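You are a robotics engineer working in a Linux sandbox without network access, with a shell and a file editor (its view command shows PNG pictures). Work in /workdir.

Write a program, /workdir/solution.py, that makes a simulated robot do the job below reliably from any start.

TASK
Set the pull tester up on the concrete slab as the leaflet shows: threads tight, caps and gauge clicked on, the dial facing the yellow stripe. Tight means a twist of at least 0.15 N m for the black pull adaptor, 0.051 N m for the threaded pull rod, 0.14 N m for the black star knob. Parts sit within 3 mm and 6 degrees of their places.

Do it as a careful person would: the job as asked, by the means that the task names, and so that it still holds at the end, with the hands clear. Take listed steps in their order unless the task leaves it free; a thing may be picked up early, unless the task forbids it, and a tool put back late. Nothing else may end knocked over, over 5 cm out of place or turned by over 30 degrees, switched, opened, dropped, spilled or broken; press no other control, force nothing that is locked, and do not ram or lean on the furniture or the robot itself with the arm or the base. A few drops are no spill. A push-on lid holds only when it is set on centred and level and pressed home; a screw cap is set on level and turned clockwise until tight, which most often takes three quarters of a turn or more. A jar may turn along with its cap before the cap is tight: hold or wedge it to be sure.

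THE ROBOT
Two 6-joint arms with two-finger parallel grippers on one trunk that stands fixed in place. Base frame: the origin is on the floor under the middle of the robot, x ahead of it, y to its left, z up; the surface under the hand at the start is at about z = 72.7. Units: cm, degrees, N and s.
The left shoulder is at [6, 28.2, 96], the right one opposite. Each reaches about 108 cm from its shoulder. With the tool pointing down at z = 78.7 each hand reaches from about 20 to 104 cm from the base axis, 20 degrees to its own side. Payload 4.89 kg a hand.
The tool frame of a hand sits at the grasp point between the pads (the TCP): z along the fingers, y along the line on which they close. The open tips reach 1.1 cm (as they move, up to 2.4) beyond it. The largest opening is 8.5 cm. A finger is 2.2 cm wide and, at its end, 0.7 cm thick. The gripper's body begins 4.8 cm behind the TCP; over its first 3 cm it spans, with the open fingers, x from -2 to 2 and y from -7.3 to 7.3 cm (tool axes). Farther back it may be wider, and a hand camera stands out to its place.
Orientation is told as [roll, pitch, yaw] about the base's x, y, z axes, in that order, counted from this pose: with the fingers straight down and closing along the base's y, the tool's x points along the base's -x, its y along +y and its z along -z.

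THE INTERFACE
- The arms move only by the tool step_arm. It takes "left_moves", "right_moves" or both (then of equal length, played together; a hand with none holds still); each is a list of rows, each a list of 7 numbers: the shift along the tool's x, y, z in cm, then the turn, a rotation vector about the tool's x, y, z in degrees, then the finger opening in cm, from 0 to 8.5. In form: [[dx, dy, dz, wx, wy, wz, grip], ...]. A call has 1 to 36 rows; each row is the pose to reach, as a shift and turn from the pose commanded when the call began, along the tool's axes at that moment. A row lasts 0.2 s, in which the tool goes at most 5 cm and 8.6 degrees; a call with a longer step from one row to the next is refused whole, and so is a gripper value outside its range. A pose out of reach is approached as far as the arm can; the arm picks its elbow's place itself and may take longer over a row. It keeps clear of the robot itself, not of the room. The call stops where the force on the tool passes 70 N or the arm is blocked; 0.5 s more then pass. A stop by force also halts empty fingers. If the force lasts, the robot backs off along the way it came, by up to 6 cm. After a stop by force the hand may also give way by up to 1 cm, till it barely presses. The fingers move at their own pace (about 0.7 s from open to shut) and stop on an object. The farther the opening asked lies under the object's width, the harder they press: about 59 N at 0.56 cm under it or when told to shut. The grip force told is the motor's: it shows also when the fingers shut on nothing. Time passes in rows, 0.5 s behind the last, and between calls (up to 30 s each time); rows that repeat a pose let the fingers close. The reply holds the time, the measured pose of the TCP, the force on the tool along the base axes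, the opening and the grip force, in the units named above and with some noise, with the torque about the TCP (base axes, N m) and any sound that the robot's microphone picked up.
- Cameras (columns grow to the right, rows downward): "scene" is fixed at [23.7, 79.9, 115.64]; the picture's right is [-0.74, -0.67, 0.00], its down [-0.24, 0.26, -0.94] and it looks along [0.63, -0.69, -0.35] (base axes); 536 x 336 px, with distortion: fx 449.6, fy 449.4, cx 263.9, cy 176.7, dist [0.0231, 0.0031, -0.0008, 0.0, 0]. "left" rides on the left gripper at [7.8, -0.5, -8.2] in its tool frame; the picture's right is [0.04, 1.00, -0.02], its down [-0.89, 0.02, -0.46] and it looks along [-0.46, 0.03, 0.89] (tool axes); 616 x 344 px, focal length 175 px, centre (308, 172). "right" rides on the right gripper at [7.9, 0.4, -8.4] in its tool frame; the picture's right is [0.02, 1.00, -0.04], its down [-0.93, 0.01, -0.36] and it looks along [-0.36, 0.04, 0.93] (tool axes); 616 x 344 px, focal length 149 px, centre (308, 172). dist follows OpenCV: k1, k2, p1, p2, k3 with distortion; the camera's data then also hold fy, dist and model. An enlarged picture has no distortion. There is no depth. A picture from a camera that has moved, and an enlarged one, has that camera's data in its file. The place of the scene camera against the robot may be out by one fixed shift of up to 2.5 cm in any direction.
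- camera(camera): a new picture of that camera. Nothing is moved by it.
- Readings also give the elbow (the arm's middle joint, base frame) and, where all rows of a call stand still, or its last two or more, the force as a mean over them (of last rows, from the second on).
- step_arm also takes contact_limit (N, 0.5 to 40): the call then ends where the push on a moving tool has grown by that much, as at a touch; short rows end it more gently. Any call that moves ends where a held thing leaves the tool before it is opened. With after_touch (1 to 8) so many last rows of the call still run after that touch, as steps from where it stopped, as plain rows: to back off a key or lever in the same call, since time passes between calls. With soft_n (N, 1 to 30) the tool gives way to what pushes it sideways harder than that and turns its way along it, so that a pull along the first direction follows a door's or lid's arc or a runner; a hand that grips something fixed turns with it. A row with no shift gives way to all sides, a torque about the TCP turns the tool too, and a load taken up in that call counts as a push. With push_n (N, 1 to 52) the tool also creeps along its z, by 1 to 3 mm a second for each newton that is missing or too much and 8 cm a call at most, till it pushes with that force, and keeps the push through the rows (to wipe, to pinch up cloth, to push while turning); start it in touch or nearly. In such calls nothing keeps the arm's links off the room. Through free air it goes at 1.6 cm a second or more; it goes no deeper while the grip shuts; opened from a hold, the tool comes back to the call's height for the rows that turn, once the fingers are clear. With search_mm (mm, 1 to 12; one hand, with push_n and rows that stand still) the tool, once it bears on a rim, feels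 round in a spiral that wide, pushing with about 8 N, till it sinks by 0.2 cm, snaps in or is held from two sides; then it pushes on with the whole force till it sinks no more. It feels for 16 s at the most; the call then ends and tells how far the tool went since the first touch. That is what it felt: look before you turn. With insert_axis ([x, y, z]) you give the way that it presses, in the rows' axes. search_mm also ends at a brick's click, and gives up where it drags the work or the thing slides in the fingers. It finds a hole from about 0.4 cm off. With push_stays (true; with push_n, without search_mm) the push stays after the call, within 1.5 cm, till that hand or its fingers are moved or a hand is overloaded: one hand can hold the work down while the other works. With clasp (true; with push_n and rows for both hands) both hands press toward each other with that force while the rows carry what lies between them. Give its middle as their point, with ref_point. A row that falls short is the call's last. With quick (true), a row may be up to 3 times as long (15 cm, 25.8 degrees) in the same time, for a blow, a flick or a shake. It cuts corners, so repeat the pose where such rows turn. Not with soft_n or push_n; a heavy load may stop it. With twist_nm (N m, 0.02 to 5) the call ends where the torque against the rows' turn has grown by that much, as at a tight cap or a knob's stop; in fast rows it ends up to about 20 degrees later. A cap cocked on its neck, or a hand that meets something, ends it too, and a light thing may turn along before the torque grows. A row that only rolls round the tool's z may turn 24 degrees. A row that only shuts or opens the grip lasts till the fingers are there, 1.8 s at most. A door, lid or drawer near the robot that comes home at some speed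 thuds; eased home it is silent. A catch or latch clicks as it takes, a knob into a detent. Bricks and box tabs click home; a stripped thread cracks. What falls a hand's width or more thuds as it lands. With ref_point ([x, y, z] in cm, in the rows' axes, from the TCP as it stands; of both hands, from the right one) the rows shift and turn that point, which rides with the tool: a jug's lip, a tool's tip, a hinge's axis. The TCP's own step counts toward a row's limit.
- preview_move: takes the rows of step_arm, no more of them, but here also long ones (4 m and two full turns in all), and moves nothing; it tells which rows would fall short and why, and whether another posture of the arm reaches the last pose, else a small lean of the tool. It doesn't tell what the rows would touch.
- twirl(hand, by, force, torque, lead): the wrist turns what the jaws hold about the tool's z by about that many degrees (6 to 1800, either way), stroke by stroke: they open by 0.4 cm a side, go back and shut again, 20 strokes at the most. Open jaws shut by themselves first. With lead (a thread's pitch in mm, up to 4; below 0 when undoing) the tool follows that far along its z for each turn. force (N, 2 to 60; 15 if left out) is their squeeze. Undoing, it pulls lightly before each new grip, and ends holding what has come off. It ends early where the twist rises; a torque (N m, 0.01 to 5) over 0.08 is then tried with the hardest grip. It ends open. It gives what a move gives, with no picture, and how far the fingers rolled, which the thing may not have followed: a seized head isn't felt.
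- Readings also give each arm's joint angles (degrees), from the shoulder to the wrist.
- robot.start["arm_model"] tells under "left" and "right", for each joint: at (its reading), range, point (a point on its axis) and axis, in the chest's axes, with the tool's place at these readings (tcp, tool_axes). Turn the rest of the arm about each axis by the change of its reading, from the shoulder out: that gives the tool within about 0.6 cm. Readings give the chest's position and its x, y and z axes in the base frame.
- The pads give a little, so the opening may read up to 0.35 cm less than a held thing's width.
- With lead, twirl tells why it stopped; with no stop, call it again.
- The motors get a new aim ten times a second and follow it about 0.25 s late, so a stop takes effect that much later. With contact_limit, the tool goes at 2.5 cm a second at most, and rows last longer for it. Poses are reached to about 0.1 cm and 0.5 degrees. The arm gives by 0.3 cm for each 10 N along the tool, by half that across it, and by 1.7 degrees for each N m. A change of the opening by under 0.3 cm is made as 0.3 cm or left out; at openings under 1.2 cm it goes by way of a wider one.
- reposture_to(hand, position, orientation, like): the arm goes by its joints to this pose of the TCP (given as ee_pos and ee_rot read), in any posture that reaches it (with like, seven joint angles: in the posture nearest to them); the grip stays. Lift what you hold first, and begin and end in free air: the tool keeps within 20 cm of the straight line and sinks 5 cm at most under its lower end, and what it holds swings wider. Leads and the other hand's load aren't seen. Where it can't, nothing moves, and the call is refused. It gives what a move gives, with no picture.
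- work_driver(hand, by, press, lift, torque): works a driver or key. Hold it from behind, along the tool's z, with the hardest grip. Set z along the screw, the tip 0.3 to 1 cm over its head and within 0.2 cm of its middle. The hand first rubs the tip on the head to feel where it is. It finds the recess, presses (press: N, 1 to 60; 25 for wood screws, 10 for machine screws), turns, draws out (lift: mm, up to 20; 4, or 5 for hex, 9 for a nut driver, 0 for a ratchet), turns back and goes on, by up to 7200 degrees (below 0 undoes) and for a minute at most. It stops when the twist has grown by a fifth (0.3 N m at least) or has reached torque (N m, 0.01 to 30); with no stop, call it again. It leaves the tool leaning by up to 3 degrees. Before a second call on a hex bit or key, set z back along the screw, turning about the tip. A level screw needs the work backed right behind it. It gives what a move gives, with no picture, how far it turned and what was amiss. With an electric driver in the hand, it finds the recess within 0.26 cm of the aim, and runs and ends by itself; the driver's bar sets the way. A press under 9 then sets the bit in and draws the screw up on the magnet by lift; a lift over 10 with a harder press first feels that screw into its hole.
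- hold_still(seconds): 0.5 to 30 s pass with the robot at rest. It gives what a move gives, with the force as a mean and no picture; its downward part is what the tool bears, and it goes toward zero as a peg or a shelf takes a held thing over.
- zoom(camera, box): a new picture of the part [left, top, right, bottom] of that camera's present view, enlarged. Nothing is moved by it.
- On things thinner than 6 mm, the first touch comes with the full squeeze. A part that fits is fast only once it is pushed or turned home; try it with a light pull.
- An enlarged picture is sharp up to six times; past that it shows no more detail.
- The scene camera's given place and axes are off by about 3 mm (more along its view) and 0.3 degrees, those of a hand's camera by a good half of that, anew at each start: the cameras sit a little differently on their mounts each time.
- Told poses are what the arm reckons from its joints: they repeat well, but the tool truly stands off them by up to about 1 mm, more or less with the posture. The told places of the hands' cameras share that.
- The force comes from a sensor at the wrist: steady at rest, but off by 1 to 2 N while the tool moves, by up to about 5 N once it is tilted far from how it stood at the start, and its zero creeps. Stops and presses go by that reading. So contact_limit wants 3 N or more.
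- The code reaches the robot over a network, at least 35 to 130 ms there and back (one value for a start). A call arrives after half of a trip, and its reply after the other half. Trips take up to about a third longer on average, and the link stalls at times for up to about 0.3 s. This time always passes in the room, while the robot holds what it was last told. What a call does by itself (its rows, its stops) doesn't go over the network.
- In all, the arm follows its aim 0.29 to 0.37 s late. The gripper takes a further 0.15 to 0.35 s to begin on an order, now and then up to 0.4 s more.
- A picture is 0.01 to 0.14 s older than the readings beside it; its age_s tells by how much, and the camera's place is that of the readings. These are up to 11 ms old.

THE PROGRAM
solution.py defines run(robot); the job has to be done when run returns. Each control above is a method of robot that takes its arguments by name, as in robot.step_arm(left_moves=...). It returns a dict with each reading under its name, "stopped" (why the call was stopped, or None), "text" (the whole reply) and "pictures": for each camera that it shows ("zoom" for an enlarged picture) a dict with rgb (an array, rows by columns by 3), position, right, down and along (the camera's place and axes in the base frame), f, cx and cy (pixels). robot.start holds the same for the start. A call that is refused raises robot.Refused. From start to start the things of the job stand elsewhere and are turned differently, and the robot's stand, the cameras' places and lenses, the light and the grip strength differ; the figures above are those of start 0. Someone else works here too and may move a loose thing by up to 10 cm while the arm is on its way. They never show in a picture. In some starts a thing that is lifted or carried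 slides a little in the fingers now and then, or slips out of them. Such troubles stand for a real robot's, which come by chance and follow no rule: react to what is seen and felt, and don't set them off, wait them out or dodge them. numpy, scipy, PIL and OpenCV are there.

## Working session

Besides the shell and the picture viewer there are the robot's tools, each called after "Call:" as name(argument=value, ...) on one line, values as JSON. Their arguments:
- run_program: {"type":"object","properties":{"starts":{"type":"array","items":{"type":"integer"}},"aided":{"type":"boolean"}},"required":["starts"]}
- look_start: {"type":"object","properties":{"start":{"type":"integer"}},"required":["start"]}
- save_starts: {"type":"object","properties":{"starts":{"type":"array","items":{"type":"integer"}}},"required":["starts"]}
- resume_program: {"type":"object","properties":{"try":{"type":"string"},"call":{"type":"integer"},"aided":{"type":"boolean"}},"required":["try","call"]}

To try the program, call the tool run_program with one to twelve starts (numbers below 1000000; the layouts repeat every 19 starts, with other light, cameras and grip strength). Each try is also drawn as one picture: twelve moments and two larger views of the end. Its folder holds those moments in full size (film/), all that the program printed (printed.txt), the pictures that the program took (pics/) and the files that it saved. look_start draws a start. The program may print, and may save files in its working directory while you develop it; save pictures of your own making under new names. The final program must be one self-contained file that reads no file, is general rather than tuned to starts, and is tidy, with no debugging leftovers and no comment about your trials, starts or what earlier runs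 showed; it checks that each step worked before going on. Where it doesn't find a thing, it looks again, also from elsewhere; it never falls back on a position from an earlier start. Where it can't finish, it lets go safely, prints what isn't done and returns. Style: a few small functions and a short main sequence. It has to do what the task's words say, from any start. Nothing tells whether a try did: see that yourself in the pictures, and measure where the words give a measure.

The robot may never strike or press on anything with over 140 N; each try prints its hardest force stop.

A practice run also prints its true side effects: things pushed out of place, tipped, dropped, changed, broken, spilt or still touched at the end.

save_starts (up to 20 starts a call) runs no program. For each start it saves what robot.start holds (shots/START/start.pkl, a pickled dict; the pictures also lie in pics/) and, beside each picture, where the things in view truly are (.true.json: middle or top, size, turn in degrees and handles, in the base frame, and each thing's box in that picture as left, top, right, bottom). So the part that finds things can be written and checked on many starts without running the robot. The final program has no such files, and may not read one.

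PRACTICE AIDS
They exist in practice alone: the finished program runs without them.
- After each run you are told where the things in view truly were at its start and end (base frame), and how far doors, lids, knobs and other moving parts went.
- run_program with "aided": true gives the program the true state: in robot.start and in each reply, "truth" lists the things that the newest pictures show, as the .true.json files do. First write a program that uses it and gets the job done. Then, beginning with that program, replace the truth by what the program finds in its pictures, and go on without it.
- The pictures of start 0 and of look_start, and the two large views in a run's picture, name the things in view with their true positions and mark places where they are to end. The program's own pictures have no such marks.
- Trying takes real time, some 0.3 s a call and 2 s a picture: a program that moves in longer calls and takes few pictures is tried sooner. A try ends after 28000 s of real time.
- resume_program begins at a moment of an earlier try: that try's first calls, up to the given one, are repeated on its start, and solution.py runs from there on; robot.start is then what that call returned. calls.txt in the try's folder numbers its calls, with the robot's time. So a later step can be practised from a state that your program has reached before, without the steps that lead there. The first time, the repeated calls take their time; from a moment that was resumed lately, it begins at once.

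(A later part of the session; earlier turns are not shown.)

```bash
cd /workdir && cat src/a_geometry.py src/b_shapes.py src/c_vision.py
```

```text
"""Sets the pull tester up on the concrete slab. Lengths are in cm, angles in degrees."""
import re
from contextlib import suppress
from dataclasses import dataclass, replace
from itertools import product

import cv2
import numpy as np
from numpy.linalg import inv, norm
from scipy import ndimage, optimize
from scipy.spatial import ConvexHull
from scipy.spatial.transform import Rotation


class Trouble(Exception):
    """A step did not turn out as it should."""


# ---------------------------------------------------------------- poses (4 x 4 matrices)

UP = np.array([0.0, 0.0, 1.0])
SAME = np.eye(4)
DOWNWARD = np.diag([-1.0, 1.0, -1.0, 1.0])


def shift(x=0.0, y=0.0, z=0.0):
    pose = np.eye(4)
    pose[:3, 3] = x, y, z
    return pose


def turn(x=0.0, y=0.0, z=0.0):
    pose = np.eye(4)
    pose[:3, :3] = cv2.Rodrigues(np.radians([x, y, z]))[0]
    return pose


def turn_of(pose):
    return Rotation.from_matrix(pose[:3, :3]).as_rotvec(degrees=True)


def carry(pose, points):
    return np.asarray(points) @ pose[:3, :3].T + pose[:3, 3]


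def about(point, motion):
    return shift(*point) @ motion @ shift(*-np.asarray(point))


def wrap(angle):
    return (angle + 180) % 360 - 180


def unit(v):
    return v / (norm(v, axis=-1, keepdims=True) + 1e-12)


def bearing(v):
    return np.degrees(np.arctan2(v[1], v[0]))


def swing(a, b):
    """The shortest turn, as a rotation vector, that takes direction a to b."""
    axis = np.cross(a, b)
    return unit(axis) * np.degrees(np.arctan2(norm(axis), np.dot(a, b)))


# ---------------------------------------------------------------- shapes

def lathe(*profile, sides=24, lobes=0.0, at=SAME):
    """A body of revolution, as a stack of rings, from (radius, height) pairs. A single ring is just a mark."""
    angles = np.linspace(0, 2 * np.pi, sides, endpoint=False)
    section = np.exp(1j * angles) * (1 + lobes * np.cos(6 * angles)) / np.cos(np.pi / sides)
    return carry(at, [np.c_[r * section.real, r * section.imag, np.full(sides, z)] for r, z in profile])


def block(half_x, half_y, *heights, at=SAME):
    return carry(at, [[(a * half_x, b * half_y, z) for a, b in ((1, 1), (-1, 1), (-1, -1), (1, -1))] for z in heights])


def edge_points(rings):
    """Points on a body's edges: each with a second one just ahead, and its normal if it lies on a round wall."""
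    walls = unit(rings - rings.mean(1, keepdims=True)) * (rings.shape[1] > 8)
    lines = [(a, b, 0 * a) for ring in rings for a, b in zip(ring, np.roll(ring, 1, 0))]
    lines += [line for k in range(len(rings) - 1) for line in zip(rings[k], rings[k + 1], walls[k])
              if norm(line[1] - line[0]) > 0.6]
    for a, b, normal in lines:
        count = int(np.clip(norm(b - a) / 0.25, 1, 40))
        for point in np.linspace(a, b, 2 * count + 1)[1::2]:
            yield point, point + 0.01 * unit(b - a), normal


def planes_around(corners):
    """The planes of a convex body's faces, and some more that touch its edges and corners."""
    bevels = unit(np.array([way for way in product((-1, 0, 1), repeat=3) if any(way)]))
    normals = np.unique(np.vstack([ConvexHull(corners).equations[:, :3], bevels]).round(4), axis=0)
    return np.c_[normals, -(corners @ normals.T).max(0)]


class Shape:
    """A thing's form: convex bodies to keep clear of, and edges to know it by."""

    def __init__(self, bodies, size=1.0):
        self.bodies = bodies = [body * size for body in bodies]
        self.edges = np.array([point for body in bodies for point in edge_points(body)])
        self.points = self.edges[:, 0]
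        self.middle = (self.points.min(0) + self.points.max(0)) / 2
        self.radius = norm(self.points - self.middle, axis=1).max()
        self.hulls = [planes_around(body.reshape(-1, 3)) for body in bodies if len(body) > 1]

    def outline(self, pose, eye):
        """The edges that can be seen from the eye, as pairs of points in the shape's own axes."""
        rays = unit(carry(inv(pose), eye) - self.points)
        along = unit(self.edges[:, 1] - self.points)
        seen = abs((self.edges[:, 2] * rays).sum(1)) <= 0.13 * norm(np.cross(along, rays), axis=1)
        for hull in self.hulls:
            slope = rays @ hull[:, :3].T + 1e-9
            crossing = -(self.points @ hull[:, :3].T + hull[:, 3] + 0.01) / slope
            seen &= np.where(slope > 0, crossing, 99).min(1) - np.where(slope < 0, crossing, 0).max(1) < 0.35
        return self.edges[seen, :2]


def twice(body):
    return [body, carry(turn(z=180), body)]


def bore(radius, *heights, x=0.0, y=0.0):
    return [lathe((radius, z), at=shift(x, y)) for z in heights]


SLAB = [block(12, 8.5, -6, 0), block(11, 0.9, 0, at=shift(y=-7.1)), lathe((.6, 0), (.6, 1.18), (.48, 1.3)),
        *twice(lathe((.4, 0), (.4, 1.47), (.27, 1.6), at=shift(3.8)))]
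BOARD = [block(12.5, 11.5, 0, .9), block(10.5, 1.4, .9, 2.7, at=shift(y=8.5)),
         *(lathe(*step, at=shift(x, .5)) for x in (-8.5, -2, 4.5)
           for step in ([(1, .9), (1, 1.7)], [(.55, 1.7), (.55, 2.6)]))]
WALL_FOOT, WALL = [block(25, .01, 0)], [block(200, 100, 0, 200, at=shift(y=-99))]
LEAFLET = [block(21, 15, .3, at=turn(x=61) @ shift(y=15.3))]
LEAFLET_PROP = [np.vstack([LEAFLET[0], block(21, 10, 0, at=shift(y=9.5))])]
PLATE = [block(8.5, 2.7, 0, 1.2), *bore(1.68, 0, 1.2),
         *(ring for x, r in ((3.8, .43), (6.8, .63)) for side in (1, -1) for ring in bore(r, 0, 1.2, x=side * x))]
BRIDGE = [block(8.5, 2.7, 0, 1.6), *twice(block(.25, 2, 1.6, 2.1, at=shift(2.45))),
          *bore(.7, 0, 1.6), *bore(.65, 0, 1.6, x=6.8), *bore(.65, 0, 1.6, x=-6.8)]
CELL = [block(2, 2, 0, 2.8), block(2.55, .8, 0, 1.4, at=shift(4.55)), lathe((.9, 1.4), (.9, 2.8), at=shift(6.2)),
        *bore(.71, 0, 2.8), *bore(.56, 2.8, x=6.2)]
ADAPTOR = [lathe((1.35, 0), (1.35, .45)), lathe((.95, .45), (.95, 3.2), sides=6, at=turn(z=30)), *bore(.66, 0, 3.2)]
ROD = [lathe((.55, 0), (.55, 1.1)), lathe((.95, 1.1), (.95, 2.1), sides=6, at=turn(z=30)),
       lathe((.58, 2.1), (.58, 12.05), (.5, 12.15)), *bore(.58, 7.6)]
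LEG = [lathe((.6, 0), (.6, 1.1)), lathe((1.1, 1.1), (1.1, 6.9)), lathe((.6, 6.9), (.6, 9.25), (.48, 9.4))]
CAP = [lathe((1.08, 0), (1.08, 1.4), (.8, 1.7)), *bore(.64, 0), *bore(1.08, .93)]
WASHER = [lathe((1.58, 0), (1.58, .5)), *bore(.68, 0, .5)]
CAGE = [lathe((1.58, 0), (1.58, .55)), *bore(.68, 0, .55),
        *(lathe((.2, .55), sides=6, at=turn(z=a) @ shift(1.12)) for a in range(0, 360, 36))]
KNOB = [lathe((1.25, 0), (1.25, 1.4)), *bore(.66, 0),
        lathe((2.3, 1.4), (2.58, 1.7), (2.58, 2.9), (2.3, 3.2), sides=48, lobes=.062)]
GAUGE = [lathe((.5, -4.8), (.5, -3.7)), lathe((.8, -3.7), (.8, -2.45)),
         lathe((2.35, -1.1), (2.5, -.9), (2.5, 1.1), sides=36, at=turn(y=90))]

PEGS = [(x, .5, 1.7) for x in (-8.5, -2, 4.5)]
RACK = [(x, 8.5, 1.6) for x in (-9, -3.5, 2)]
BLACK, STEEL, BRASS = (-.8, .05, -.05), (.25, .05, -.08), (.15, .22, -.45)
RED, BLUE = (-.5, 1, 0), (-.5, -.3, .3)


@dataclass
class Kind:
    bodies: list
    colour: tuple
    period: int         # the turn about its axis after which it looks and grips the same
    grips: list         # where the pads may close on it, the best place first
    rests: list         # the postures in which it may lie on a level top, the usual one first
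    mouth: float        # how far over its seat it first meets what it goes on
    play: float = 0.3   # how far over its seat it may be when it is let go
    spin: int = 15      # the turn about its axis after which it fits its seat again
    holders: tuple = ()  # its places on the parts board
    twist: float = 0.0  # N m to screw it down with
    clicks: bool = False
    short: float = 0.0  # how far over its seat it is let go, so that it can't click before it has been turned
    brass: slice = None  # those of its bodies that tell by their colour which way it points


def across(width, z, x=0.0, y=0.0, yaw=0.0, roll=0.0):
    """A place where the pads may close on a part, along y, and its width there."""
    return shift(x, y, z) @ turn(z=yaw) @ turn(x=roll), width


ROUND, FLAT, SIDE, OVER = 5, SAME, turn(y=90), turn(y=180)
KINDS = {
    "foot plate": Kind(PLATE, STEEL, 180, [across(5.4, .6, x) for x in (0, 4, 7)], [FLAT], 1.6, spin=180),
    "adaptor": Kind(ADAPTOR, BLACK, 60, [across(1.9, 2.2, yaw=30), across(2.1, 2.2), across(2.7, .2)],
                    [FLAT, turn(y=98), OVER], 1.3, 1.12, twist=0.32),
    "pull rod": Kind(ROD, STEEL, ROUND, [across(1.16, z) for z in (10.3, 6.5, 3.6)], [turn(y=92)],
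                     1.4, 1.7, holders=RACK, twist=0.13),
    "leg": Kind(LEG, STEEL, ROUND, [across(2.2, 5.4), across(2.2, 3.2), across(1.2, 8.4), across(1.2, -.2)], [SIDE],
                1.1, holders=RACK),
    "bridge": Kind(BRIDGE, RED, 180, [across(5.4, .8, x) for x in (3.5, 6, 0)], [FLAT, SIDE, OVER], 7.3, spin=180),
    "cap": Kind(CAP, BLACK, ROUND, [across(2.2, .8)], [FLAT, SIDE, OVER], .9, .5, clicks=True),
    "load cell": Kind(CELL, BLUE, 360,
                      [across(4, 1.6), across(4, 2, y=1.3, yaw=90), across(4, 2, y=-1.3, yaw=90), across(1.6, .7, 3.7)],
                      [FLAT, inv(SIDE), OVER, turn(x=90), turn(x=-90)], 5.7, spin=360),
    "washer": Kind(WASHER, STEEL, ROUND, [across(3.2, .25)], [FLAT], 2.9, 1.35, holders=PEGS),
    "ball cage": Kind(CAGE, BRASS, 36, [across(3.2, .25)], [FLAT], 2.4, 1.5, holders=PEGS),
    "star knob": Kind(KNOB, BLACK, 60, [across(4.75, 2.3, yaw=30)], [FLAT, turn(y=52), SIDE, OVER], 1.5, 1.9, twist=0.32),
    "gauge": Kind(GAUGE, STEEL, 360, [across(5, -.3), *(across(5, 0, roll=roll) for roll in (35, -35, 60, -60)),
                                      across(7.3, -1.15, roll=90)],
                  [SIDE, inv(SIDE)], 1.1, .5, clicks=True, short=0.3, brass=slice(2)),
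}
SEATS = [("foot plate", 0, 0, 0), ("adaptor", 0, 0, 0), ("pull rod", 0, 0, 2.1), ("leg", -6.8, 0, .1),
         ("leg", 6.8, 0, .1), ("bridge", 0, 0, 7), ("cap", -6.8, 0, 8.6), ("cap", 6.8, 0, 8.6),
         ("load cell", 0, 0, 8.6), ("washer", 0, 0, 11.4), ("ball cage", 0, 0, 11.9), ("washer", 0, 0, 12.5),
         ("star knob", 0, 0, 13), ("gauge", 0, -6.2, 15.1)]
FACING_STRIPE = ("load cell", "gauge")


@dataclass(eq=False)
class Thing:
    shape: Shape
    pose: np.ndarray = None
    name: str = ""
    kind: Kind = None
    seat: np.ndarray = None  # in the slab's axes

    @property
    def middle(self):
        return carry(self.pose, self.shape.middle)


class Room:
    """The space that some things take up."""

    def __init__(self, things):
        hulls = [hull @ inv(thing.pose) for thing in things if thing.pose is not None for hull in thing.shape.hulls]
        self.planes = np.float32(np.vstack(hulls).T)
        self.firsts = np.cumsum([0] + [len(hull) for hull in hulls[:-1]])

    def gaps(self, points, radii=0.0):
        heights = np.float32(points) @ self.planes[:3] + self.planes[3]
        return np.maximum.reduceat(heights, self.firsts, axis=1).min(1) - radii

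    def hides(self, points, eye):
        """The share of the points that can't be seen from the eye."""
        return np.any([self.gaps(points + far * unit(eye - points)) < 0 for far in range(2, 14)], axis=0).mean()

    def top(self, x, y):
        column = np.linspace((x, y, 70), (x, y, 100), 1201)
        return column[self.gaps(column) < 0.012, 2].max()


# ---------------------------------------------------------------- pictures

def blur(image, sigma):
    return cv2.GaussianBlur(np.float32(image), (0, 0), sigma)


def sample(image, pixels):
    return cv2.remap(image, np.float32(pixels), None, cv2.INTER_LINEAR)


def slopes(rgb):
    smooth = np.log(blur(rgb, 0.9) + 15)
    return [cv2.Sobel(smooth, cv2.CV_32F, *order, scale=1 / 8) for order in ((1, 0), (0, 1))]


def edge_map(rgb, sigma):
    """Edges as vectors of doubled angle, so that it doesn't matter which side is the brighter one."""
    du, dv = slopes(rgb)
    field = np.dstack([(du * du - dv * dv).sum(-1), (2 * du * dv).sum(-1)])
    return blur(field / (norm(field, axis=-1, keepdims=True) + 0.045 ** 2), sigma)


def doubled(directions):
    """What edge_map holds on a line that runs in this direction."""
    x, y = np.moveaxis(unit(directions), -1, 0)
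    return np.stack([y * y - x * x, -2 * x * y], -1)


def level_grid(centre, half, per_cm):
    xs, ys = (np.arange(-h, h, 1 / per_cm) + c for c, h in zip(centre, np.broadcast_to(half, 2)))
    return np.stack(np.broadcast_arrays(xs[None], ys[:, None], centre[2]), -1)


class View:
    """A picture with its camera. The mount corrects the camera's told place."""

    def __init__(self, picture, mount=SAME):
        self.rgb = picture["rgb"]
        self.size = np.array(self.rgb.shape[1::-1])
        self.f, self.centre = picture["f"], np.array([picture["cx"], picture["cy"]]) - 0.5
        self.told = shift(*picture["position"])
        axes = np.column_stack([picture[key] for key in ("right", "down", "along")])
        self.told[:3, :3] = Rotation.from_matrix(axes).as_matrix()
        self.pose = self.told @ mount
        self.slopes = slopes(self.rgb)

    @property
    def eye(self):
        return self.pose[:3, 3]

    def per_cm(self, point):
        return self.f / norm(point - self.eye)

    def project(self, points):
        local = carry(inv(self.pose), points)
        return self.centre + self.f * local[..., :2] / np.maximum(local[..., 2:], 0.1)

    def shows(self, points):
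        pixels = self.project(points)
        return np.all((pixels > 3) & (pixels < self.size - 4), axis=-1)

    def on_level(self, pixels, z):
        rays = (pixels - self.centre) / self.f @ self.pose[:3, :2].T + self.pose[:3, 2]
        return self.eye + rays * (z - self.eye[2]) / rays[..., 2:]


# ---------------------------------------------------------------- matching shapes to pictures

def edge_offsets(view, pairs, spread):
    """For each outline point: its normal in the picture, how far off an edge lies along it, and how clearly."""
    pixels = view.project(pairs)
    normal = unit(pixels[:, 1] - pixels[:, 0])[:, ::-1] * (1, -1)
    width = max(spread * view.per_cm(pairs[:, 0].mean(0)), 0.9)
    steps = np.arange(-3 * width, 3 * width, 0.25 if width < 3 else 0.5)
    probes = pixels[:, :1] + normal[:, None] * steps[:, None]
    du, dv = (sample(slope, probes) for slope in view.slopes)
    nu, nv = np.float32(normal).T[..., None, None]
    strength = np.maximum(norm(du * nu + dv * nv, axis=-1) - norm(du * nv - dv * nu, axis=-1), 0)
    strength = ndimage.gaussian_filter1d(strength, 2)
    peaks = strength * (strength == ndimage.maximum_filter1d(strength, 5))
    votes = peaks ** 2 / (peaks ** 2 + 0.04 ** 2) * np.exp(-0.5 * (steps / width) ** 2)
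    return normal, votes @ steps / (votes.sum(1) + 1e-6), votes.max(1), width


def fit(views, shape, pose, freedom, reach=0.25):
    """Draws a shape onto the pictures' edges. Gives its pose and the share of its outline that was found.

    Freedom is the likely error in x, y, z, in the turns about these, and in size."""
    def moved(x):
        x = x * freedom
        return about(middle, shift(*x[:3]) @ turn(*x[3:6]) @ np.diag([1 + x[6]] * 3 + [1])) @ pose

    middle, x = carry(pose, shape.middle), np.zeros(7)
    outlines = [shape.outline(pose, view.eye) for view in views]
    shown = [view.shows(carry(pose, outline[:, 0])) for view, outline in zip(views, outlines)]
    outlines = [outline[inside] if inside.mean() > 0.3 else outline for outline, inside in zip(outlines, shown)]
    for spread in np.geomspace(reach, 0.02, 12):
        rows, wanted = [np.eye(7)], [-x]
        trials = [moved(x + step) for step in np.eye(8, 7, -1) * 0.01]
        for view, outline in zip(views, outlines):
            placed = np.array([carry(trial, outline) for trial in trials])
            normal, offset, weight, width = edge_offsets(view, placed[0], spread)
            pixels, gain = view.project(placed[:, :, 0]), np.sqrt(weight) / width
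            rows.append((((pixels[1:] - pixels[0]) * normal).sum(-1) * 100 * gain).T)
            wanted.append(offset * gain)
        x += np.linalg.lstsq(np.vstack(rows), np.concatenate(wanted), rcond=None)[0]
    found = [edge_offsets(view, carry(moved(x), outline), 0.05)[2].mean() for view, outline in zip(views, outlines)]
    return moved(x), np.mean(sorted(found)[-3:])


def best_of(fits):
    return max(fits, key=lambda result: result[-1])


def best_pose(views, outline, poses):
    """The pose in which an outline lies best on the pictures' edges."""
    poses, outline, score = np.array(poses), outline[::len(outline) // 250 + 1], 0
    for view in views:
        pixels = view.project(np.einsum("pij,nkj->pnki", poses[:, :3, :3], outline) + poses[:, None, None, :3, 3])
        field = edge_map(view.rgb, 0.1 * view.per_cm(poses[0, :3, 3]))
        score = score + (sample(field, pixels[:, :, 0]) * doubled(pixels[:, :, 1] - pixels[:, :, 0])).sum((1, 2))
    return poses[np.argmax(score)]
```

```bash
cd /workdir && cat src/d_search.py src/e_calib.py src/f_hand.py
```

```text
class Area:
    """The edges that several views show on a stretch of the table, less those of known things."""

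    def __init__(self, views, centre, half, per_cm=6, known=()):
        self.views, self.per_cm, self.layers, self.fields = views, per_cm, {}, []
        self.grid, self.margin = level_grid(centre, half, per_cm), int(max(90, 10 * per_cm))
        for view in views:
            pixels, fresh = view.project(self.grid), np.ones(self.grid.shape[:2], np.uint8)
            for thing in known:
                outline = view.project(carry(thing.pose, thing.shape.outline(thing.pose, view.eye)[:, 0]))
                for x, y, _ in (view.on_level(outline, centre[2]) - self.grid[0, 0]) * per_cm:
                    cv2.circle(fresh, (round(x), round(y)), round(0.35 * per_cm), 0, -1)
            edges = edge_map(sample(blur(view.rgb, 0.1 + 0.3 * view.per_cm(centre) / per_cm), pixels), 0.7)
            share = ndimage.minimum_filter(view.shows(self.grid), 5) * unit(view.eye - self.grid)[..., 2] ** 2
            self.fields.append(np.float32(np.dstack([edges * fresh[..., None], np.ones_like(fresh)]) * share[..., None]))

    def layer(self, z):
        """The views' edges as they fall together at this height."""
        if z not in self.layers:
            total, corner = 0, self.grid[0, 0]
            for view, field in zip(self.views, self.fields):
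                ratio = (view.eye[2] - z) / (view.eye[2] - corner[2])
                zoom = np.c_[ratio * np.eye(2), (1 - ratio) * (view.eye - corner)[:2] * self.per_cm]
                total = total + cv2.warpAffine(field, zoom, field.shape[1::-1])
            self.layers[z] = [np.pad(total[..., k] / (total[..., 2] + 0.3), self.margin) for k in (0, 1)]
        return self.layers[z]

    def match(self, outline):
        """For each place, how well the outline lies on edges there."""
        score, runs = np.zeros(self.grid.shape[:2], np.float32), (outline[:, 1] - outline[:, 0])[:, :2]
        corners, heights = self.margin + np.round(outline[:, 0, :2] * self.per_cm), np.round(outline[:, 0, 2] * 2) / 2
        for (x, y), z, wanted in zip(np.int32(corners).tolist(), heights.tolist(), doubled(runs).tolist()):
            for plane, amount in zip(self.layer(z), wanted):
                score = cv2.scaleAdd(plane[y:y + score.shape[0], x:x + score.shape[1]], amount, score)
        return score / len(outline)

    def spots(self, shape, rests, span, count):
        """The poses in which a shape most likely lies here: like one of the given ones, turned by up to the span."""
        best, which, poses = -np.inf, 0, []
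        for rest in rests:
            outline = carry(rest, shape.outline(rest, carry(rest, shape.middle) + 40 * UP))
            outline = outline[abs(unit(outline[:, 1] - outline[:, 0])[:, 2]) < 0.9]
            outline = outline[::len(outline) // 90 + 1]
            step = 130 / self.per_cm / norm(outline[:, 0, :2], axis=1).max()
            for yaw in np.arange(0, span, step):
                poses.append(turn(z=yaw) @ rest)
                score = self.match(carry(turn(z=yaw), outline))
                best, which = np.maximum(best, score), np.where(score > best, len(poses) - 1, which)
        peaks = np.flatnonzero(best == ndimage.maximum_filter(best, 9))
        peaks = peaks[np.argsort(-best.flat[peaks])[:count]]
        return [shift(*self.grid.reshape(-1, 3)[peak, :2]) @ poses[which.flat[peak]] for peak in peaks]

    def nearest(self, point):
        return sorted((view for view in self.views if view.shows(point)), key=lambda view: norm(view.eye - point))[:4]


def colour(views, shape, pose):
    """A thing's lightness against its surroundings, its redness and its blueness, as logarithms."""
    points = carry(pose, shape.middle + 0.75 * (shape.points - shape.middle))
    tints = []
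    for view in views:
        red, green, blue = np.log(sample(view.rgb, view.project(points[None]))[0, view.shows(points)] + 8.0).T
        tints += zip(green - np.log(np.median(view.rgb[::4, ::4, 1]) + 8), red - green, blue - green)
    return np.median(tints or [(9, 9, 9)], 0)


def yellowest(views, shape, poses):
    return sorted(poses, key=lambda pose: colour(views, shape, pose)[2])


# ---------------------------------------------------------------- how a hand's camera truly sits

def speckles(view, grid):
    grey = np.log(sample(view.rgb, view.project(grid)).mean(-1) + 8)
    spots = blur(grey, 1.2) - blur(grey, 4)
    plain = ndimage.maximum_filter(blur(abs(spots), 5), 9) < 0.05
    return np.clip(spots, -0.1, 0.1) * plain


def match_speckles(one, other, centre):
    """The pixels in which two views show the same patches of the concrete."""
    grid = level_grid(centre, 8, 30)
    first, second, pairs = speckles(one, grid), speckles(other, grid), []
    for i, j in product(range(30, 420, 30), repeat=2):
        patch = first[i:i + 45, j:j + 45]
        if np.mean(patch == 0) < 0.1:
            score = cv2.matchTemplate(second[i - 30:i + 75, j - 30:j + 75], patch, cv2.TM_CCOEFF_NORMED)
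            if score.max() > 0.65:
                y, x = np.array(ndimage.center_of_mass(np.maximum(score - 0.8 * score.max(), 0))) / 30 - 1
                pairs.append(grid[i + 22, j + 22] + [(0, 0, 0), (x, y, 0)])
    pairs = np.reshape(pairs, (-1, 2, 3))
    return one, one.project(pairs[:, 0]), other, other.project(pairs[:, 1])


def solve_mount(views, centre):
    """The correction of the camera's place under which all views agree on the slab's top."""
    def misfit(x):
        for view in views:
            view.pose = view.told @ shift(*x[:3]) @ turn(*x[3:])
        gaps = [(u.on_level(a, centre[2]) - v.on_level(b, centre[2]))[:, :2] for u, a, v, b in matches]
        return np.r_[np.concatenate(gaps).ravel(), x * 0.03]

    x = np.zeros(6)
    for spread in (0.05, 0.01):
        matches = [match_speckles(views[k], views[k - 1], centre) for k in range(len(views))]
        x = optimize.least_squares(misfit, x, loss="cauchy", f_scale=spread).x
        misfit(x)
    return shift(*x[:3]) @ turn(*x[3:])


# ---------------------------------------------------------------- a hand and its arm

STILL = [[0.0] * 6]
HIGH, WIDE, PINCH = 107.0, 8.5, 1.6
UPPER_ARM, FOREARM, WRIST_SIDE, WRIST_LINK, TOOL_LENGTH = 42.5, 39.2, 13.3, 10.0, 24.2


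def tip(gap):
    """How far the fingertips reach beyond the TCP at this opening."""
    return np.sqrt(5.715 ** 2 - (gap / 2 - 0.59) ** 2) - 3.33


def swivelled(tool, angle):
    """A pose of the tool, turned about the vertical through the ends of the pads."""
    return about(carry(tool, PINCH * UP), turn(z=angle)) @ tool


def rows_from(start, poses):
    return [[*step[:3, 3], *turn_of(step)] for step in inv(start) @ poses]


@dataclass
class Load:
    """A part in the fingers, as it was when they closed."""
    shape: Shape
    held: np.ndarray   # its pose in the tool's axes, as reckoned
    seen: np.ndarray   # the same as the camera saw it
    quality: float     # how well the camera saw it
    taken: np.ndarray  # the tool's pose
    gap: float


class Hand:
    def __init__(self, robot, name, sounds):
        self.robot, self.name, self.side = robot, name, 1 if name == "left" else -1
        self.base = np.array([6.0, 42.0 * self.side, 96.0])
        self.home = shift(37, 29 * self.side, 110) @ DOWNWARD
        self.reply, self.opening, self.sounds = robot.start, WIDE, sounds
        self.mount, self.aim, self.load, self.missed = SAME, self.pose, None, []
        self.lens = View(robot.start["pictures"][name])
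        self.lens.pose = inv(self.pose) @ self.lens.pose

    def read(self, key):
        return np.array(self.reply[f"{self.name}_{key}"])

    @property
    def pose(self):
        roll, pitch, yaw = self.read("ee_rot")
        return shift(*self.read("ee_pos")) @ turn(z=yaw) @ turn(y=pitch) @ turn(x=roll) @ DOWNWARD

    @property
    def roll(self):
        return self.posture(self.pose)[1]

    def posture(self, pose):
        """For a pose of the tool: the wrist's three corners, from the tool to the forearm, and the tool's roll."""
        x, _, z, tcp = pose[:3].T
        wrist = tcp - TOOL_LENGTH * z
        out = wrist - self.base
        heading = np.arctan2(out[1], out[0]) + self.side * np.arcsin(min(1, WRIST_SIDE / norm(out[:2])))
        across = np.array([-np.sin(heading), np.cos(heading), 0])
        ahead = unit(np.cross(z, across))
        knuckle = wrist - WRIST_LINK * ahead
        corners = np.array([wrist, knuckle, knuckle + WRIST_SIDE * self.side * across])
        return corners, np.degrees(np.arctan2(-ahead @ pose[:3, 1], -ahead @ x))

    def reaches(self, pose):
        corners, roll = self.posture(pose)
        from_other = norm(np.vstack([corners, pose[:3, 3]])[:, :2] - self.home[:2, 3] * (1, -1), axis=1).min()
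        out = corners[2] - self.base
        return (22 < norm(out) < 80.6 and norm(out[:2]) > 19 and out[0] > 14 and abs(roll) < 170 and from_other > 21
                and all(norm((pose - other) * (1, 1, 1, 0.05)) > 0.3 for other in self.missed))

    def within_reach(self, pose, lean=0.0):
        """The pose, drawn back toward the shoulder and leant outward as far as the arm needs it."""
        out = unit((pose[:3, 3] - self.base) * (1, 1, 0))
        steps = (shift(*-out * k / 2) @ about(pose[:3, 3], turn(*np.cross(out, UP) * k * lean)) @ pose
                 for k in sorted(range(-30, 70), key=abs))
        return next(filter(self.reaches, steps), pose)

    def spheres(self, pose, opening):
        """Middles and radii of balls that wrap the fingers (their ends first), gripper, camera and forearm."""
        half, end, lens = opening / 2, tip(opening), self.lens.eye
        fingers = [(.55, half + .35, end - .42, .55)] + [(.55, half + .75, end - z, .9) for z in (1.4, 2.5, 3.6)]
        links = np.linspace((.7, half + 2.4, end - 5.1, 1), (.7, 5.6 + .15 * half, -6.4 - .55 * half, 1), 4)
        balls = [(x * a, y * b, z, r) for x, y, z, r in [*fingers, *links] for a in (1, -1) for b in (1, -1)]
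        balls += [(0, y * b, z, r) for y, z, r in ((half + 1.4, end - 5.2, 1.7), (2, -6.8, 2.1)) for b in (1, -1)]
        balls += [(x, 0, -5.6, 1) for x in (-1.2, 0, 1.2)] + [(0, 0, z, 4.5) for z in (-10.8, -15, -19.5)]
        balls += [(*lens + (.6, 0, -1.2), 3.4), (5, 0, -12, 2.5)]
        balls, corners = np.array(balls), self.posture(pose)[0]
        line = corners[2] - self.base
        along = min(UPPER_ARM, (line @ line + UPPER_ARM ** 2 - FOREARM ** 2) / (2 * norm(line)))
        upward = unit(UP - unit(line) * unit(line)[2])
        elbow = self.base + along * unit(line) + np.sqrt(UPPER_ARM ** 2 - along ** 2) * upward
        arm = np.vstack([corners[:2], (corners[:2] + corners[1:]) / 2, np.linspace(corners[2], elbow, 9)])
        return np.vstack([carry(pose, balls[:, :3]), arm]), np.r_[balls[:, 3], np.full(len(arm), 5.3)]

    def call(self, control, **arguments):
        try:
            self.reply = control(**arguments)
        except self.robot.Refused as refusal:
            raise Trouble(f"the robot refused a move ({refusal})") from refusal
        self.aim = self.pose
        for line in self.reply["text"].splitlines():
            if line.startswith("heard"):
                self.sounds += re.findall("snap|click|pop", line)
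        stopped = self.reply["stopped"] or ""
        if "left the tool" in stopped or self.load and self.read("finger_gap") < 0.7 * self.load.gap:
            self.load = None
            raise Trouble("it slipped out of the fingers")
        return stopped

    def step(self, rows, **options):
        rows = [[*map(float, row), float(self.opening)] for row in rows]
        return self.call(self.robot.step_arm, **{self.name + "_moves": rows}, **options)

    def grip(self, opening):
        self.opening = opening
        self.step(STILL * 3)
        return self.read("finger_gap")

    def push(self, force, rows, **options):
        """Pushes straight down, however the tool leans."""
        return self.step(STILL * rows, push_n=force, insert_axis=[float(v) for v in -self.pose[2, :3]], **options)

    def nudge(self, down):
        """Shifts the aim so that the push on what the tool touches grows straight down. The arm is stiffer sideways."""
        self.step([[*-down * self.pose[2, :3] * (.5, .5, 1), 0, 0, 0]])

    def spin(self, angle, pace, pitch=0.0, **options):
        """Turns what the pads hold clockwise, following an upright thread of this pitch."""
        angles = np.linspace(0, angle, int(abs(angle) / pace) + 2)[1:]
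        poses = [shift(z=-pitch * a / 360) @ swivelled(self.pose, -a) for a in angles]
        return self.step(rows_from(self.pose, poses), **options)

    def path(self, start, goal, pace):
        """Poses along a straight line, the tool rolling the way that its joint allows."""
        ends = []
        for pose in (start, goal):
            lean, roll = swing(-UP, pose[:3, 2]), self.posture(pose)[1]
            yaw = bearing(-(inv(turn(*lean)) @ pose)[:3, 0])
            ends.append(np.r_[pose[:3, 3], lean, roll + wrap(yaw - roll)])
        way = ends[1] - ends[0]
        count = int(max(norm(way[:3]) / pace, (norm(way[3:6]) + abs(way[6])) / 8)) + 1
        return [shift(*v[:3]) @ turn(*v[3:6]) @ turn(z=v[6]) @ DOWNWARD for v in np.linspace(*ends, count + 1)[1:]]

    def move(self, goal, pace=4.5, **options):
        """Goes straight to the goal. Only a move that is to end at a touch may be stopped; it tells if it was."""
        off = inv(self.aim) @ self.pose
        trust = 0.3 if norm(off[:3, 3]) < 0.17 and norm(turn_of(off)) < 1 else 1
        start = self.aim @ shift(*trust * off[:3, 3]) @ turn(*trust * turn_of(off))
        poses = self.path(start, goal, pace) + [goal]
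        for first in range(0, len(poses), 20):
            stretch = poses[first:first + 20]
            if self.step(rows_from(start, stretch), **options):
                if options:
                    return True
                raise Trouble(f"the {self.name} arm was stopped on its way")
            start = self.aim = stretch[-1]
        return False

    def zoom(self, box):
        picture = self.robot.zoom(camera=self.name, box=[float(v) for v in box])["pictures"]["zoom"]
        return View(picture, self.mount)

    def look(self, point, radius):
        local, size = carry(inv(self.pose), point), self.lens.size
        half = np.clip(radius * self.lens.f / carry(inv(self.lens.pose), local)[2] / size[1], 1 / 12, 0.5) * size
        middle = np.clip(self.lens.project(local), half, size - half)
        return self.zoom([*(middle - half), *(middle + half)])
```

```bash
cd /workdir && cat src/g_bench.py
```

```text
# ---------------------------------------------------------------- the bench, and getting about on it

class Bench:
    """What is known of the workplace."""

    def __init__(self, robot):
        self.sounds = []
        self.hands = [Hand(robot, name, self.sounds) for name in ("left", "right")]
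        self.busy, self.sighted_by = self.hands[0], None
        self.size, self.slab, self.board, self.leaflet, self.wall = 1.0, None, None, None, None
        self.fixtures = [Thing(Shape([block(200, 200, 0, 200)]), SAME)]  # until it is seen, no way is known to be free
        self.parts, self.ground = [], None

    @property
    def table(self):
        return self.slab.pose[2, 3] - 6 * self.size

    @property
    def clicked(self):
        return self.sounds[-1:] in (["snap"], ["click"])

    def things(self, *without):
        return [thing for thing in self.fixtures + self.parts if thing not in without]

    def room(self, *without):
        return Room(self.things(*without))

    def tester(self):
        return [self.slab, *filter(self.seated, self.parts)]

    def summit(self):
        return np.r_[self.slab.pose[:2, 3], max(carry(t.pose, t.shape.points)[:, 2].max() for t in self.tester())]

    def seated(self, part):
        """Whether a part stands on its seat, though maybe not yet screwed or pressed down."""
        if part.pose is None:
            return False
        off = inv(self.slab.pose @ part.seat) @ part.pose
        square = off[2, 2] > 0.99 and (bearing(off[:, 0]) + 8) % part.kind.spin < 16
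        return square and norm(off[:2, 3]) < 0.8 and -0.3 < off[2, 3] < part.kind.play * self.size + 0.1


def at_height(pose, z):
    return shift(z=z - pose[2, 3]) @ pose


def route(hand, goal, opening, room):
    """Up, across and down again, as low as the hand and its load stay clear of things."""
    def least_gap(start, end):
        return min(min(room.gaps(*hand.spheres(pose, opening)).min(), room.gaps(carry(pose, load)).min(initial=9))
                   for pose in hand.path(start, end, 1.5))

    load = carry(hand.load.held, hand.load.shape.points[::8]) if hand.load else np.zeros((0, 3))
    for rise in range(0, 30, 2):
        z = max(hand.pose[2, 3], goal[2, 3]) + rise
        over_start, over_goal = (hand.within_reach(at_height(pose, z)) for pose in (hand.pose, goal))
        if z >= HIGH or least_gap(over_start, over_goal) > 1.8:
            break
    return over_start, over_goal


def travel(bench, hand, goal, opening):
    """Takes a hand to a pose in free air, once the other hand is out of its way. The fingers move after it has risen."""
    if bench.busy is not hand:
        travel(bench, bench.busy, bench.busy.home, WIDE)
    bench.busy = hand
    for corner in route(hand, goal, opening, bench.room()):
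        if norm(corner - hand.pose) > 0.2 and norm(corner - goal) > 0.01:
            hand.move(corner)
        hand.opening = opening
    hand.move(goal)
    if norm(hand.pose - goal) > 0.6:
        hand.missed.append(goal)
        raise Trouble(f"the {hand.name} hand fell short of its goal")


# ---------------------------------------------------------------- finding things

ON_LEVEL = np.array([.3, .3, 0, 0, 0, 3, 0])
ANYHOW = np.array([.3, .3, .3, 3, 3, 3, 0])
UNSIZED = np.array([1, 1, 0, 0, 0, 4, .04])
ON_SEAT = np.array([.01, .01, .1, 0, 0, 3, 0])


def survey(bench):
    """Pictures of the table from high above. They go farther out only once the slab shows where the table is."""
    xs, ys, views = np.array([38, 56, 74]), np.array([29, 10, -10, -29]), []
    if bench.slab:
        xs, ys = bench.slab.pose[0, 3] + np.array([-16, -2, 12, 26]), bench.slab.pose[1, 3] + np.array([30, 8, -15, -38])
    for hand, columns in zip(bench.hands, (ys[:2], ys[:1:-1])):
        for x, y in zip([*xs, *xs[::-1]], np.repeat(columns, len(xs))):
            travel(bench, hand, hand.within_reach(shift(x, y, HIGH) @ DOWNWARD, lean=1), WIDE)
            views.append(hand.zoom(np.tile(hand.lens.size, 2) * (.21, 0, .79, .58)))
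    return views


def find_fixture(area, bodies, sizes, rests, span):
    """The pose and size in which a large thing best matches the pictures."""
    found = [(SAME, 1, 0)]
    for size, rest in product(sizes, rests):
        shape = Shape(bodies, size)
        for pose in area.spots(shape, [rest], span, 2):
            views = area.nearest(pose[:3, 3])
            if views:
                pose, quality = fit(views, shape, pose, UNSIZED + np.eye(7)[2] * (len(rests) > 1), reach=0.8)
                grown = norm(pose[:3, 0])
                found.append((pose @ np.diag([1 / grown] * 3 + [1]), size * grown, quality))
    pose, size, quality = best_of(found)
    if quality < 0.2:
        raise Trouble("the slab, the parts board, the leaflet or the table's end isn't in sight")
    return pose, size


def measure_slab(bench, hand):
    """Feels the slab's height, corrects the hand's camera on its speckles, and measures it with that camera."""
    slab = bench.slab.pose
    spot = min(carry(slab, list(product((-8, 8), (-4, 4), [0]))), key=lambda point: norm(point - hand.base))
    touch = shift(*spot + tip(0) * UP) @ DOWNWARD
    travel(bench, hand, shift(z=1.5) @ touch, 0)
    if not hand.move(shift(z=-1.2) @ touch, pace=0.15, contact_limit=3.5):
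        raise Trouble("the slab isn't where it seemed to be")
    slab = at_height(slab, hand.pose[2, 3] - tip(0) - 0.06)
    hand.move(shift(z=7) @ touch)
    hand.opening, centre, views = WIDE, slab[:3, 3], []
    for yaw, height, out in ((-100, 7, 3), (-10, 7, 0), (120, 7, 2), (60, 9, 8), (0, 14, 9)):
        pose = shift(*centre) @ turn(z=yaw - 15 * hand.side) @ shift(out, 0, height) @ DOWNWARD
        hand.move(hand.within_reach(pose, lean=1))
        views.append(hand.look(centre, 5.5))
    hand.mount = solve_mount(views, centre)
    pose, quality = fit(views + [hand.look(centre, 14)], bench.slab.shape, slab, UNSIZED, reach=0.4)
    if quality < 0.25:
        raise Trouble("the slab isn't where it seemed to be")
    grown = norm(pose[:3, 0])
    bench.slab.pose = pose @ np.diag([1 / grown] * 3 + [1])
    return bench.size * grown


def follow_slab(bench, views, area=None):
    """Measures anew where the slab stands with all that is on it, and gives how it has moved."""
    things, before = bench.tester(), bench.slab.pose
    whole = Shape([carry(inv(before) @ thing.pose, body) for thing in things for body in thing.shape.bodies])
    starts = [before] + (area.spots(whole, [shift(z=before[2, 3])], 360, 2) if area else [])
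    pose, quality = best_of(fit(views, whole, start, ON_LEVEL, reach=0.5) for start in starts)
    if quality < 0.22:
        raise Trouble("the slab isn't where it was")
    motion = min(pose, pose @ turn(z=180), key=lambda other: norm(other - before)) @ inv(before)
    for thing in things:
        thing.pose = motion @ thing.pose
    return motion


def sight_slab(bench, hand):
    """Checks on the slab from where a hand is, since a light push shifts it."""
    bench.sighted_by = hand
    return follow_slab(bench, [hand.look((bench.slab.middle + bench.summit()) / 2 - 1.5 * UP, 12)])


def look_over_slab(bench, hand):
    travel(bench, hand, hand.within_reach(shift(*bench.summit() + (4, 0, 6)) @ DOWNWARD, lean=1), WIDE)
    return sight_slab(bench, hand)


def find_slab(bench, views):
    area = Area(views, np.array([65, 3, 79]), (42, 36), per_cm=2)
    pose, bench.size = find_fixture(area, SLAB, (.94, 1, 1.06), [shift(z=78), shift(z=79.7)], 360)
    pose = yellowest(views, Shape(SLAB[1:2], bench.size), [pose, pose @ turn(z=180)])[0]
    bench.slab = Thing(Shape(SLAB, bench.size), pose)
    bench.fixtures = [bench.slab]


def find_surroundings(bench, views):
    """The table, the parts board, the leaflet that stands behind the slab, and the wall beyond the board."""
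    centre, level = np.r_[bench.slab.pose[:2, 3], bench.table], shift(z=bench.table)
    bench.fixtures.append(Thing(Shape([block(200, 200, -9, 0)]), level))
    pose = find_fixture(Area(views, centre, (35, 55), per_cm=3), BOARD, [bench.size], [level], 360)[0]
    bench.board = Thing(Shape(BOARD, bench.size), pose)
    area = Area(views, np.array([centre[0] + 5, pose[1, 3] - 50, bench.table]), (1, 32), per_cm=3)
    bench.wall = Thing(Shape(WALL), find_fixture(area, WALL_FOOT, [1], [level @ turn(z=-20)], 40)[0])
    area = Area(views, centre + (26, 15, 0), (20, 44), per_cm=3)
    pose, size = find_fixture(area, LEAFLET, np.arange(.93, 1.08, .024), [level @ turn(z=-118)], 56)
    bench.leaflet = Thing(Shape(LEAFLET + LEAFLET_PROP, size * 1.01), pose)
    bench.fixtures += [bench.board, bench.leaflet, bench.wall]


def resting(shape, posture, z):
    """The pose of a shape in a posture, with its middle over the origin and its lowest point at this height."""
    pose = posture @ shift(*-shape.middle)
    return shift(z=z - carry(pose, shape.points)[:, 2].min()) @ pose


def fallen_postures(kind):
    """The postures in which a part rests on a level top, and then those in which it may lean on something."""
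    most = 180 if len(kind.rests) > 1 else 75
    leans = [turn(y=tilt) @ kind.rests[0] for tilt in range(-most, most + 1, 15)]
    return kind.rests + [lean for lean in leans if all(norm(lean - rest) > 0.2 for rest in kind.rests)
                         and (kind.period == 360 or lean[0, 2] > 0)]


def guesses(bench, area, part, postures):
    """Poses in which a part might be, each with whether it would rest there in the usual way."""
    kind, shape, seat = part.kind, part.shape, bench.slab.pose @ part.seat
    for place in kind.holders:
        yield bench.board.pose @ shift(*np.multiply(place, bench.size)), True
    if len(postures) > 1:
        for rise in np.linspace(0, kind.play * bench.size, 5 if kind.twist else 1):
            yield seat @ shift(z=rise), True
        foot = shape.points[:, 2].min() * UP
        cocked = [seat @ shift(z=rise * kind.mouth) @ about(foot, turn(x, y))
                  for rise in (.5, .8) for x, y in product(range(-40, 41, 2), repeat=2)]
        for view in area.nearest(seat[:3, 3]):
            yield best_pose([view], shape.outline(seat, view.eye), cocked), False
    floor = bench.room(bench.leaflet, *(other for other in bench.parts if not bench.seated(other)))
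    tops = [carry(thing.pose, thing.shape.bodies[0][-1, 0])[2]
            for thing in [bench.board, *bench.tester()] if thing.shape.bodies[0].shape[1] == 4]
    for rank, posture in enumerate(postures):
        usual, rests = rank < len(kind.rests), [resting(shape, posture, z) for z in (bench.table, *tops)]
        for pose in area.spots(shape, rests, kind.period if abs(posture[2, 2]) > 0.999 else 360, 4 if usual else 1):
            if len(postures) > 1:
                yield pose, False
            if usual:
                points = carry(pose, shape.points)
                yield shift(z=floor.top(*points.mean(0)[:2]) - points[:, 2].min()) @ pose, True


def dial_forward(views, shape, pose):
    """The gauge's pose, turned about its stem so that x points out of the face with the dial's black hub in it."""
    view = max(views, key=lambda view: abs(unit(carry(inv(pose), view.eye))[0]))
    side = np.sign(carry(inv(pose), view.eye)[0])
    face = pose @ shift(side * shape.points[:, 0].max()) @ turn(y=90)
    grey = sample(view.rgb, view.project(carry(face, level_grid([0, 0, 0], 0.7, 20)))).mean(-1)
    return pose if (np.percentile(grey, 2) < 0.6 * np.median(grey)) == (side > 0) else pose @ turn(z=180)


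def refine(views, part, pose):
    """Fits a part near a guess, trying it in all turns about the vertical and, if it lies, shifted lengthwise."""
    shape, brass = part.shape, part.kind.brass
    pose = fit(views, shape, pose, ON_LEVEL)[0]
    middle, lying, along = carry(pose, shape.middle), abs(pose[2, 2]) < 0.9, pose[:2, 2]
    pivot = pose[:3, 3] if part.kind.period == 360 else middle
    trials = [[about(pivot, turn(z=yaw)) @ pose for yaw in range(0, 360, 3)]]
    if lying and brass:
        trials = [yellowest(views, Shape(shape.bodies[brass]), trials[0])[:5]]
    elif lying:
        trials += [[shift(*along * mm / 10) @ about(middle, turn(z=yaw)) @ pose for mm in range(-15, 16)]
                   for yaw in (0, 180)]
    starts = [pose] + [best_pose(views, shape.outline(pose, pivot + 99 * UP), poses) for poses in trials]
    pose, quality = best_of(fit(views, shape, start, ON_LEVEL) for start in starts)
    return dial_forward(views, shape, pose) if brass else pose, quality


def judge(views, room, part, pose, usual):
    """Refines a guess, and scores it by its edges and its colour. It may neither float nor lie inside something."""
    shape = part.shape
    pose, score = refine(views, part, pose) if usual else (fit(views, shape, pose, 2 * ANYHOW)[0], -np.inf)
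    free, quality = fit(views, shape, pose, ANYHOW)
    points = carry(free, shape.points)
    if usual and abs(points - carry(pose, shape.points)).max() < 0.3:
        score = max(score, quality)
    quality -= 0.05 + 0.3 * max(abs(room.gaps(points).min() - 0.5) - 0.7, 0)
    pose, score = best_of([(pose, score), (free, quality)])
    leeway = np.add((.55, .15, .15), .3 * abs(part.kind.colour[1]))
    return pose, score - np.maximum(abs(colour(views, shape, pose) - part.kind.colour) - leeway, 0).sum()


def matches(bench, area, part, postures):
    """The poses that a part may have in an area, away from other things, with their scores; the best first."""
    others = [other for other in bench.parts if other.pose is not None and not bench.seated(other)]
    found, room, leaflet = [], bench.room(bench.leaflet), Room([bench.leaflet])
    for pose, usual in guesses(bench, area, part, postures):
        middle = carry(pose, part.shape.middle)
        views = area.nearest(middle)
        if views and all(norm(other.middle - middle) > 1.2 for other in others):
            hidden = [room.hides(carry(pose, part.shape.points[::7]), view.eye) for view in views]
            views = [view for view, share in zip(views, hidden) if share < max(sorted(hidden)[:2]) + 0.15]
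            pose, score = judge(views, room, part, pose, usual)
            found.append((pose, score + 0.5 * min(0, 0.1 + leaflet.gaps(carry(pose, part.shape.points)).min())))
    return sorted(found, key=lambda match: -match[1])


def circle(bench, point, radius):
    """Pictures of a place from four sides, taken from over the stretch of the table where the parts were laid out."""
    hand, views = min(bench.hands, key=lambda hand: norm(hand.base - point)), []
    middle = np.r_[np.clip(point[:2] + (5, 0), (38, -np.inf), bench.ground.max(0) - (8, 0)), HIGH]
    middle[1] += max(0, 28 - carry(inv(bench.wall.pose), middle)[1])
    for step in ((-8, -7, 0), (8, -7, 0), (8, 7, 0), (-8, 7, 0)):
        travel(bench, hand, hand.within_reach(shift(*middle + step) @ DOWNWARD, lean=1), WIDE)
        views.append(hand.look(point, radius))
    return views


def sightings(bench, part, place):
    """Looks for a part around a place, in any posture, and then closely at what is most like it."""
    known = [bench.slab, bench.board, *(other for other in bench.parts if other.pose is not None)]
    centre, radius, postures = np.r_[place, bench.table], part.shape.radius + 2, fallen_postures(part.kind)
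    found = matches(bench, Area(circle(bench, centre, 17), centre, (18, 24), 5, known), part, postures)
    middles = [carry(pose, part.shape.middle) for pose, score in found if score > 0.2]
    for _ in range(2):
        if middles:
            area = Area(circle(bench, middles[0], radius + 1), middles[0], radius, 40 / radius, known)
            yield from matches(bench, area, part, postures)[:1]
            middles = [middle for middle in middles if norm(middle - middles[0]) > 3]


def seek(bench, part, point):
    """Finds a part that was moved or has fallen: first near a point, then farther off as long as there is doubt."""
    stretches = bench.slab.pose[:2, 3] + list(product((-22, 4, 30), (-42, -4, 34)))
    best, best_score, enough = None, 0.27, 0.5
    for place in [point[:2], *sorted(stretches, key=lambda stretch: norm(stretch - point[:2]))]:
        for pose, score in sightings(bench, part, place):
            if score > best_score:
                best, best_score = pose, score
            if score > enough:
                break
        enough = max(enough - 0.04, 0.32)
        if best_score > enough:
            break
    part.pose = best


def list_parts(size):
    return [Thing(Shape(KINDS[name].bodies, size), None, name, KINDS[name],
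                  shift(*np.multiply(place, size)) @ turn(z=-90 * (name in FACING_STRIPE))) for name, *place in SEATS]


def take_stock(bench):
    """Finds the slab, its surroundings and the parts."""
    for hand in bench.hands:
        hand.move(at_height(hand.pose, HIGH))
        hand.move(hand.home)
    find_slab(bench, survey(bench))
    bench.size = np.mean([measure_slab(bench, hand) for hand in reversed(bench.hands)])
    bench.slab.shape = Shape(SLAB, bench.size)
    views = survey(bench)
    find_surroundings(bench, views)
    bench.parts = list_parts(bench.size)
    area = Area(views, np.array([65, 0, bench.table]), (48, 66))
    for part in sorted(bench.parts, key=lambda part: -part.shape.radius):
        found = matches(bench, area, part, [] if part.kind.holders else part.kind.rests[:1])
        part.pose = next((pose for pose, score in found if score > 0.38), None)
    bench.ground = np.array([part.middle[:2] for part in [bench.slab, *bench.parts] if part.pose is not None])
    bench.fixtures.append(Thing(Shape(WALL), shift(bench.ground[:, 0].max() + 19) @ turn(z=90)))
```

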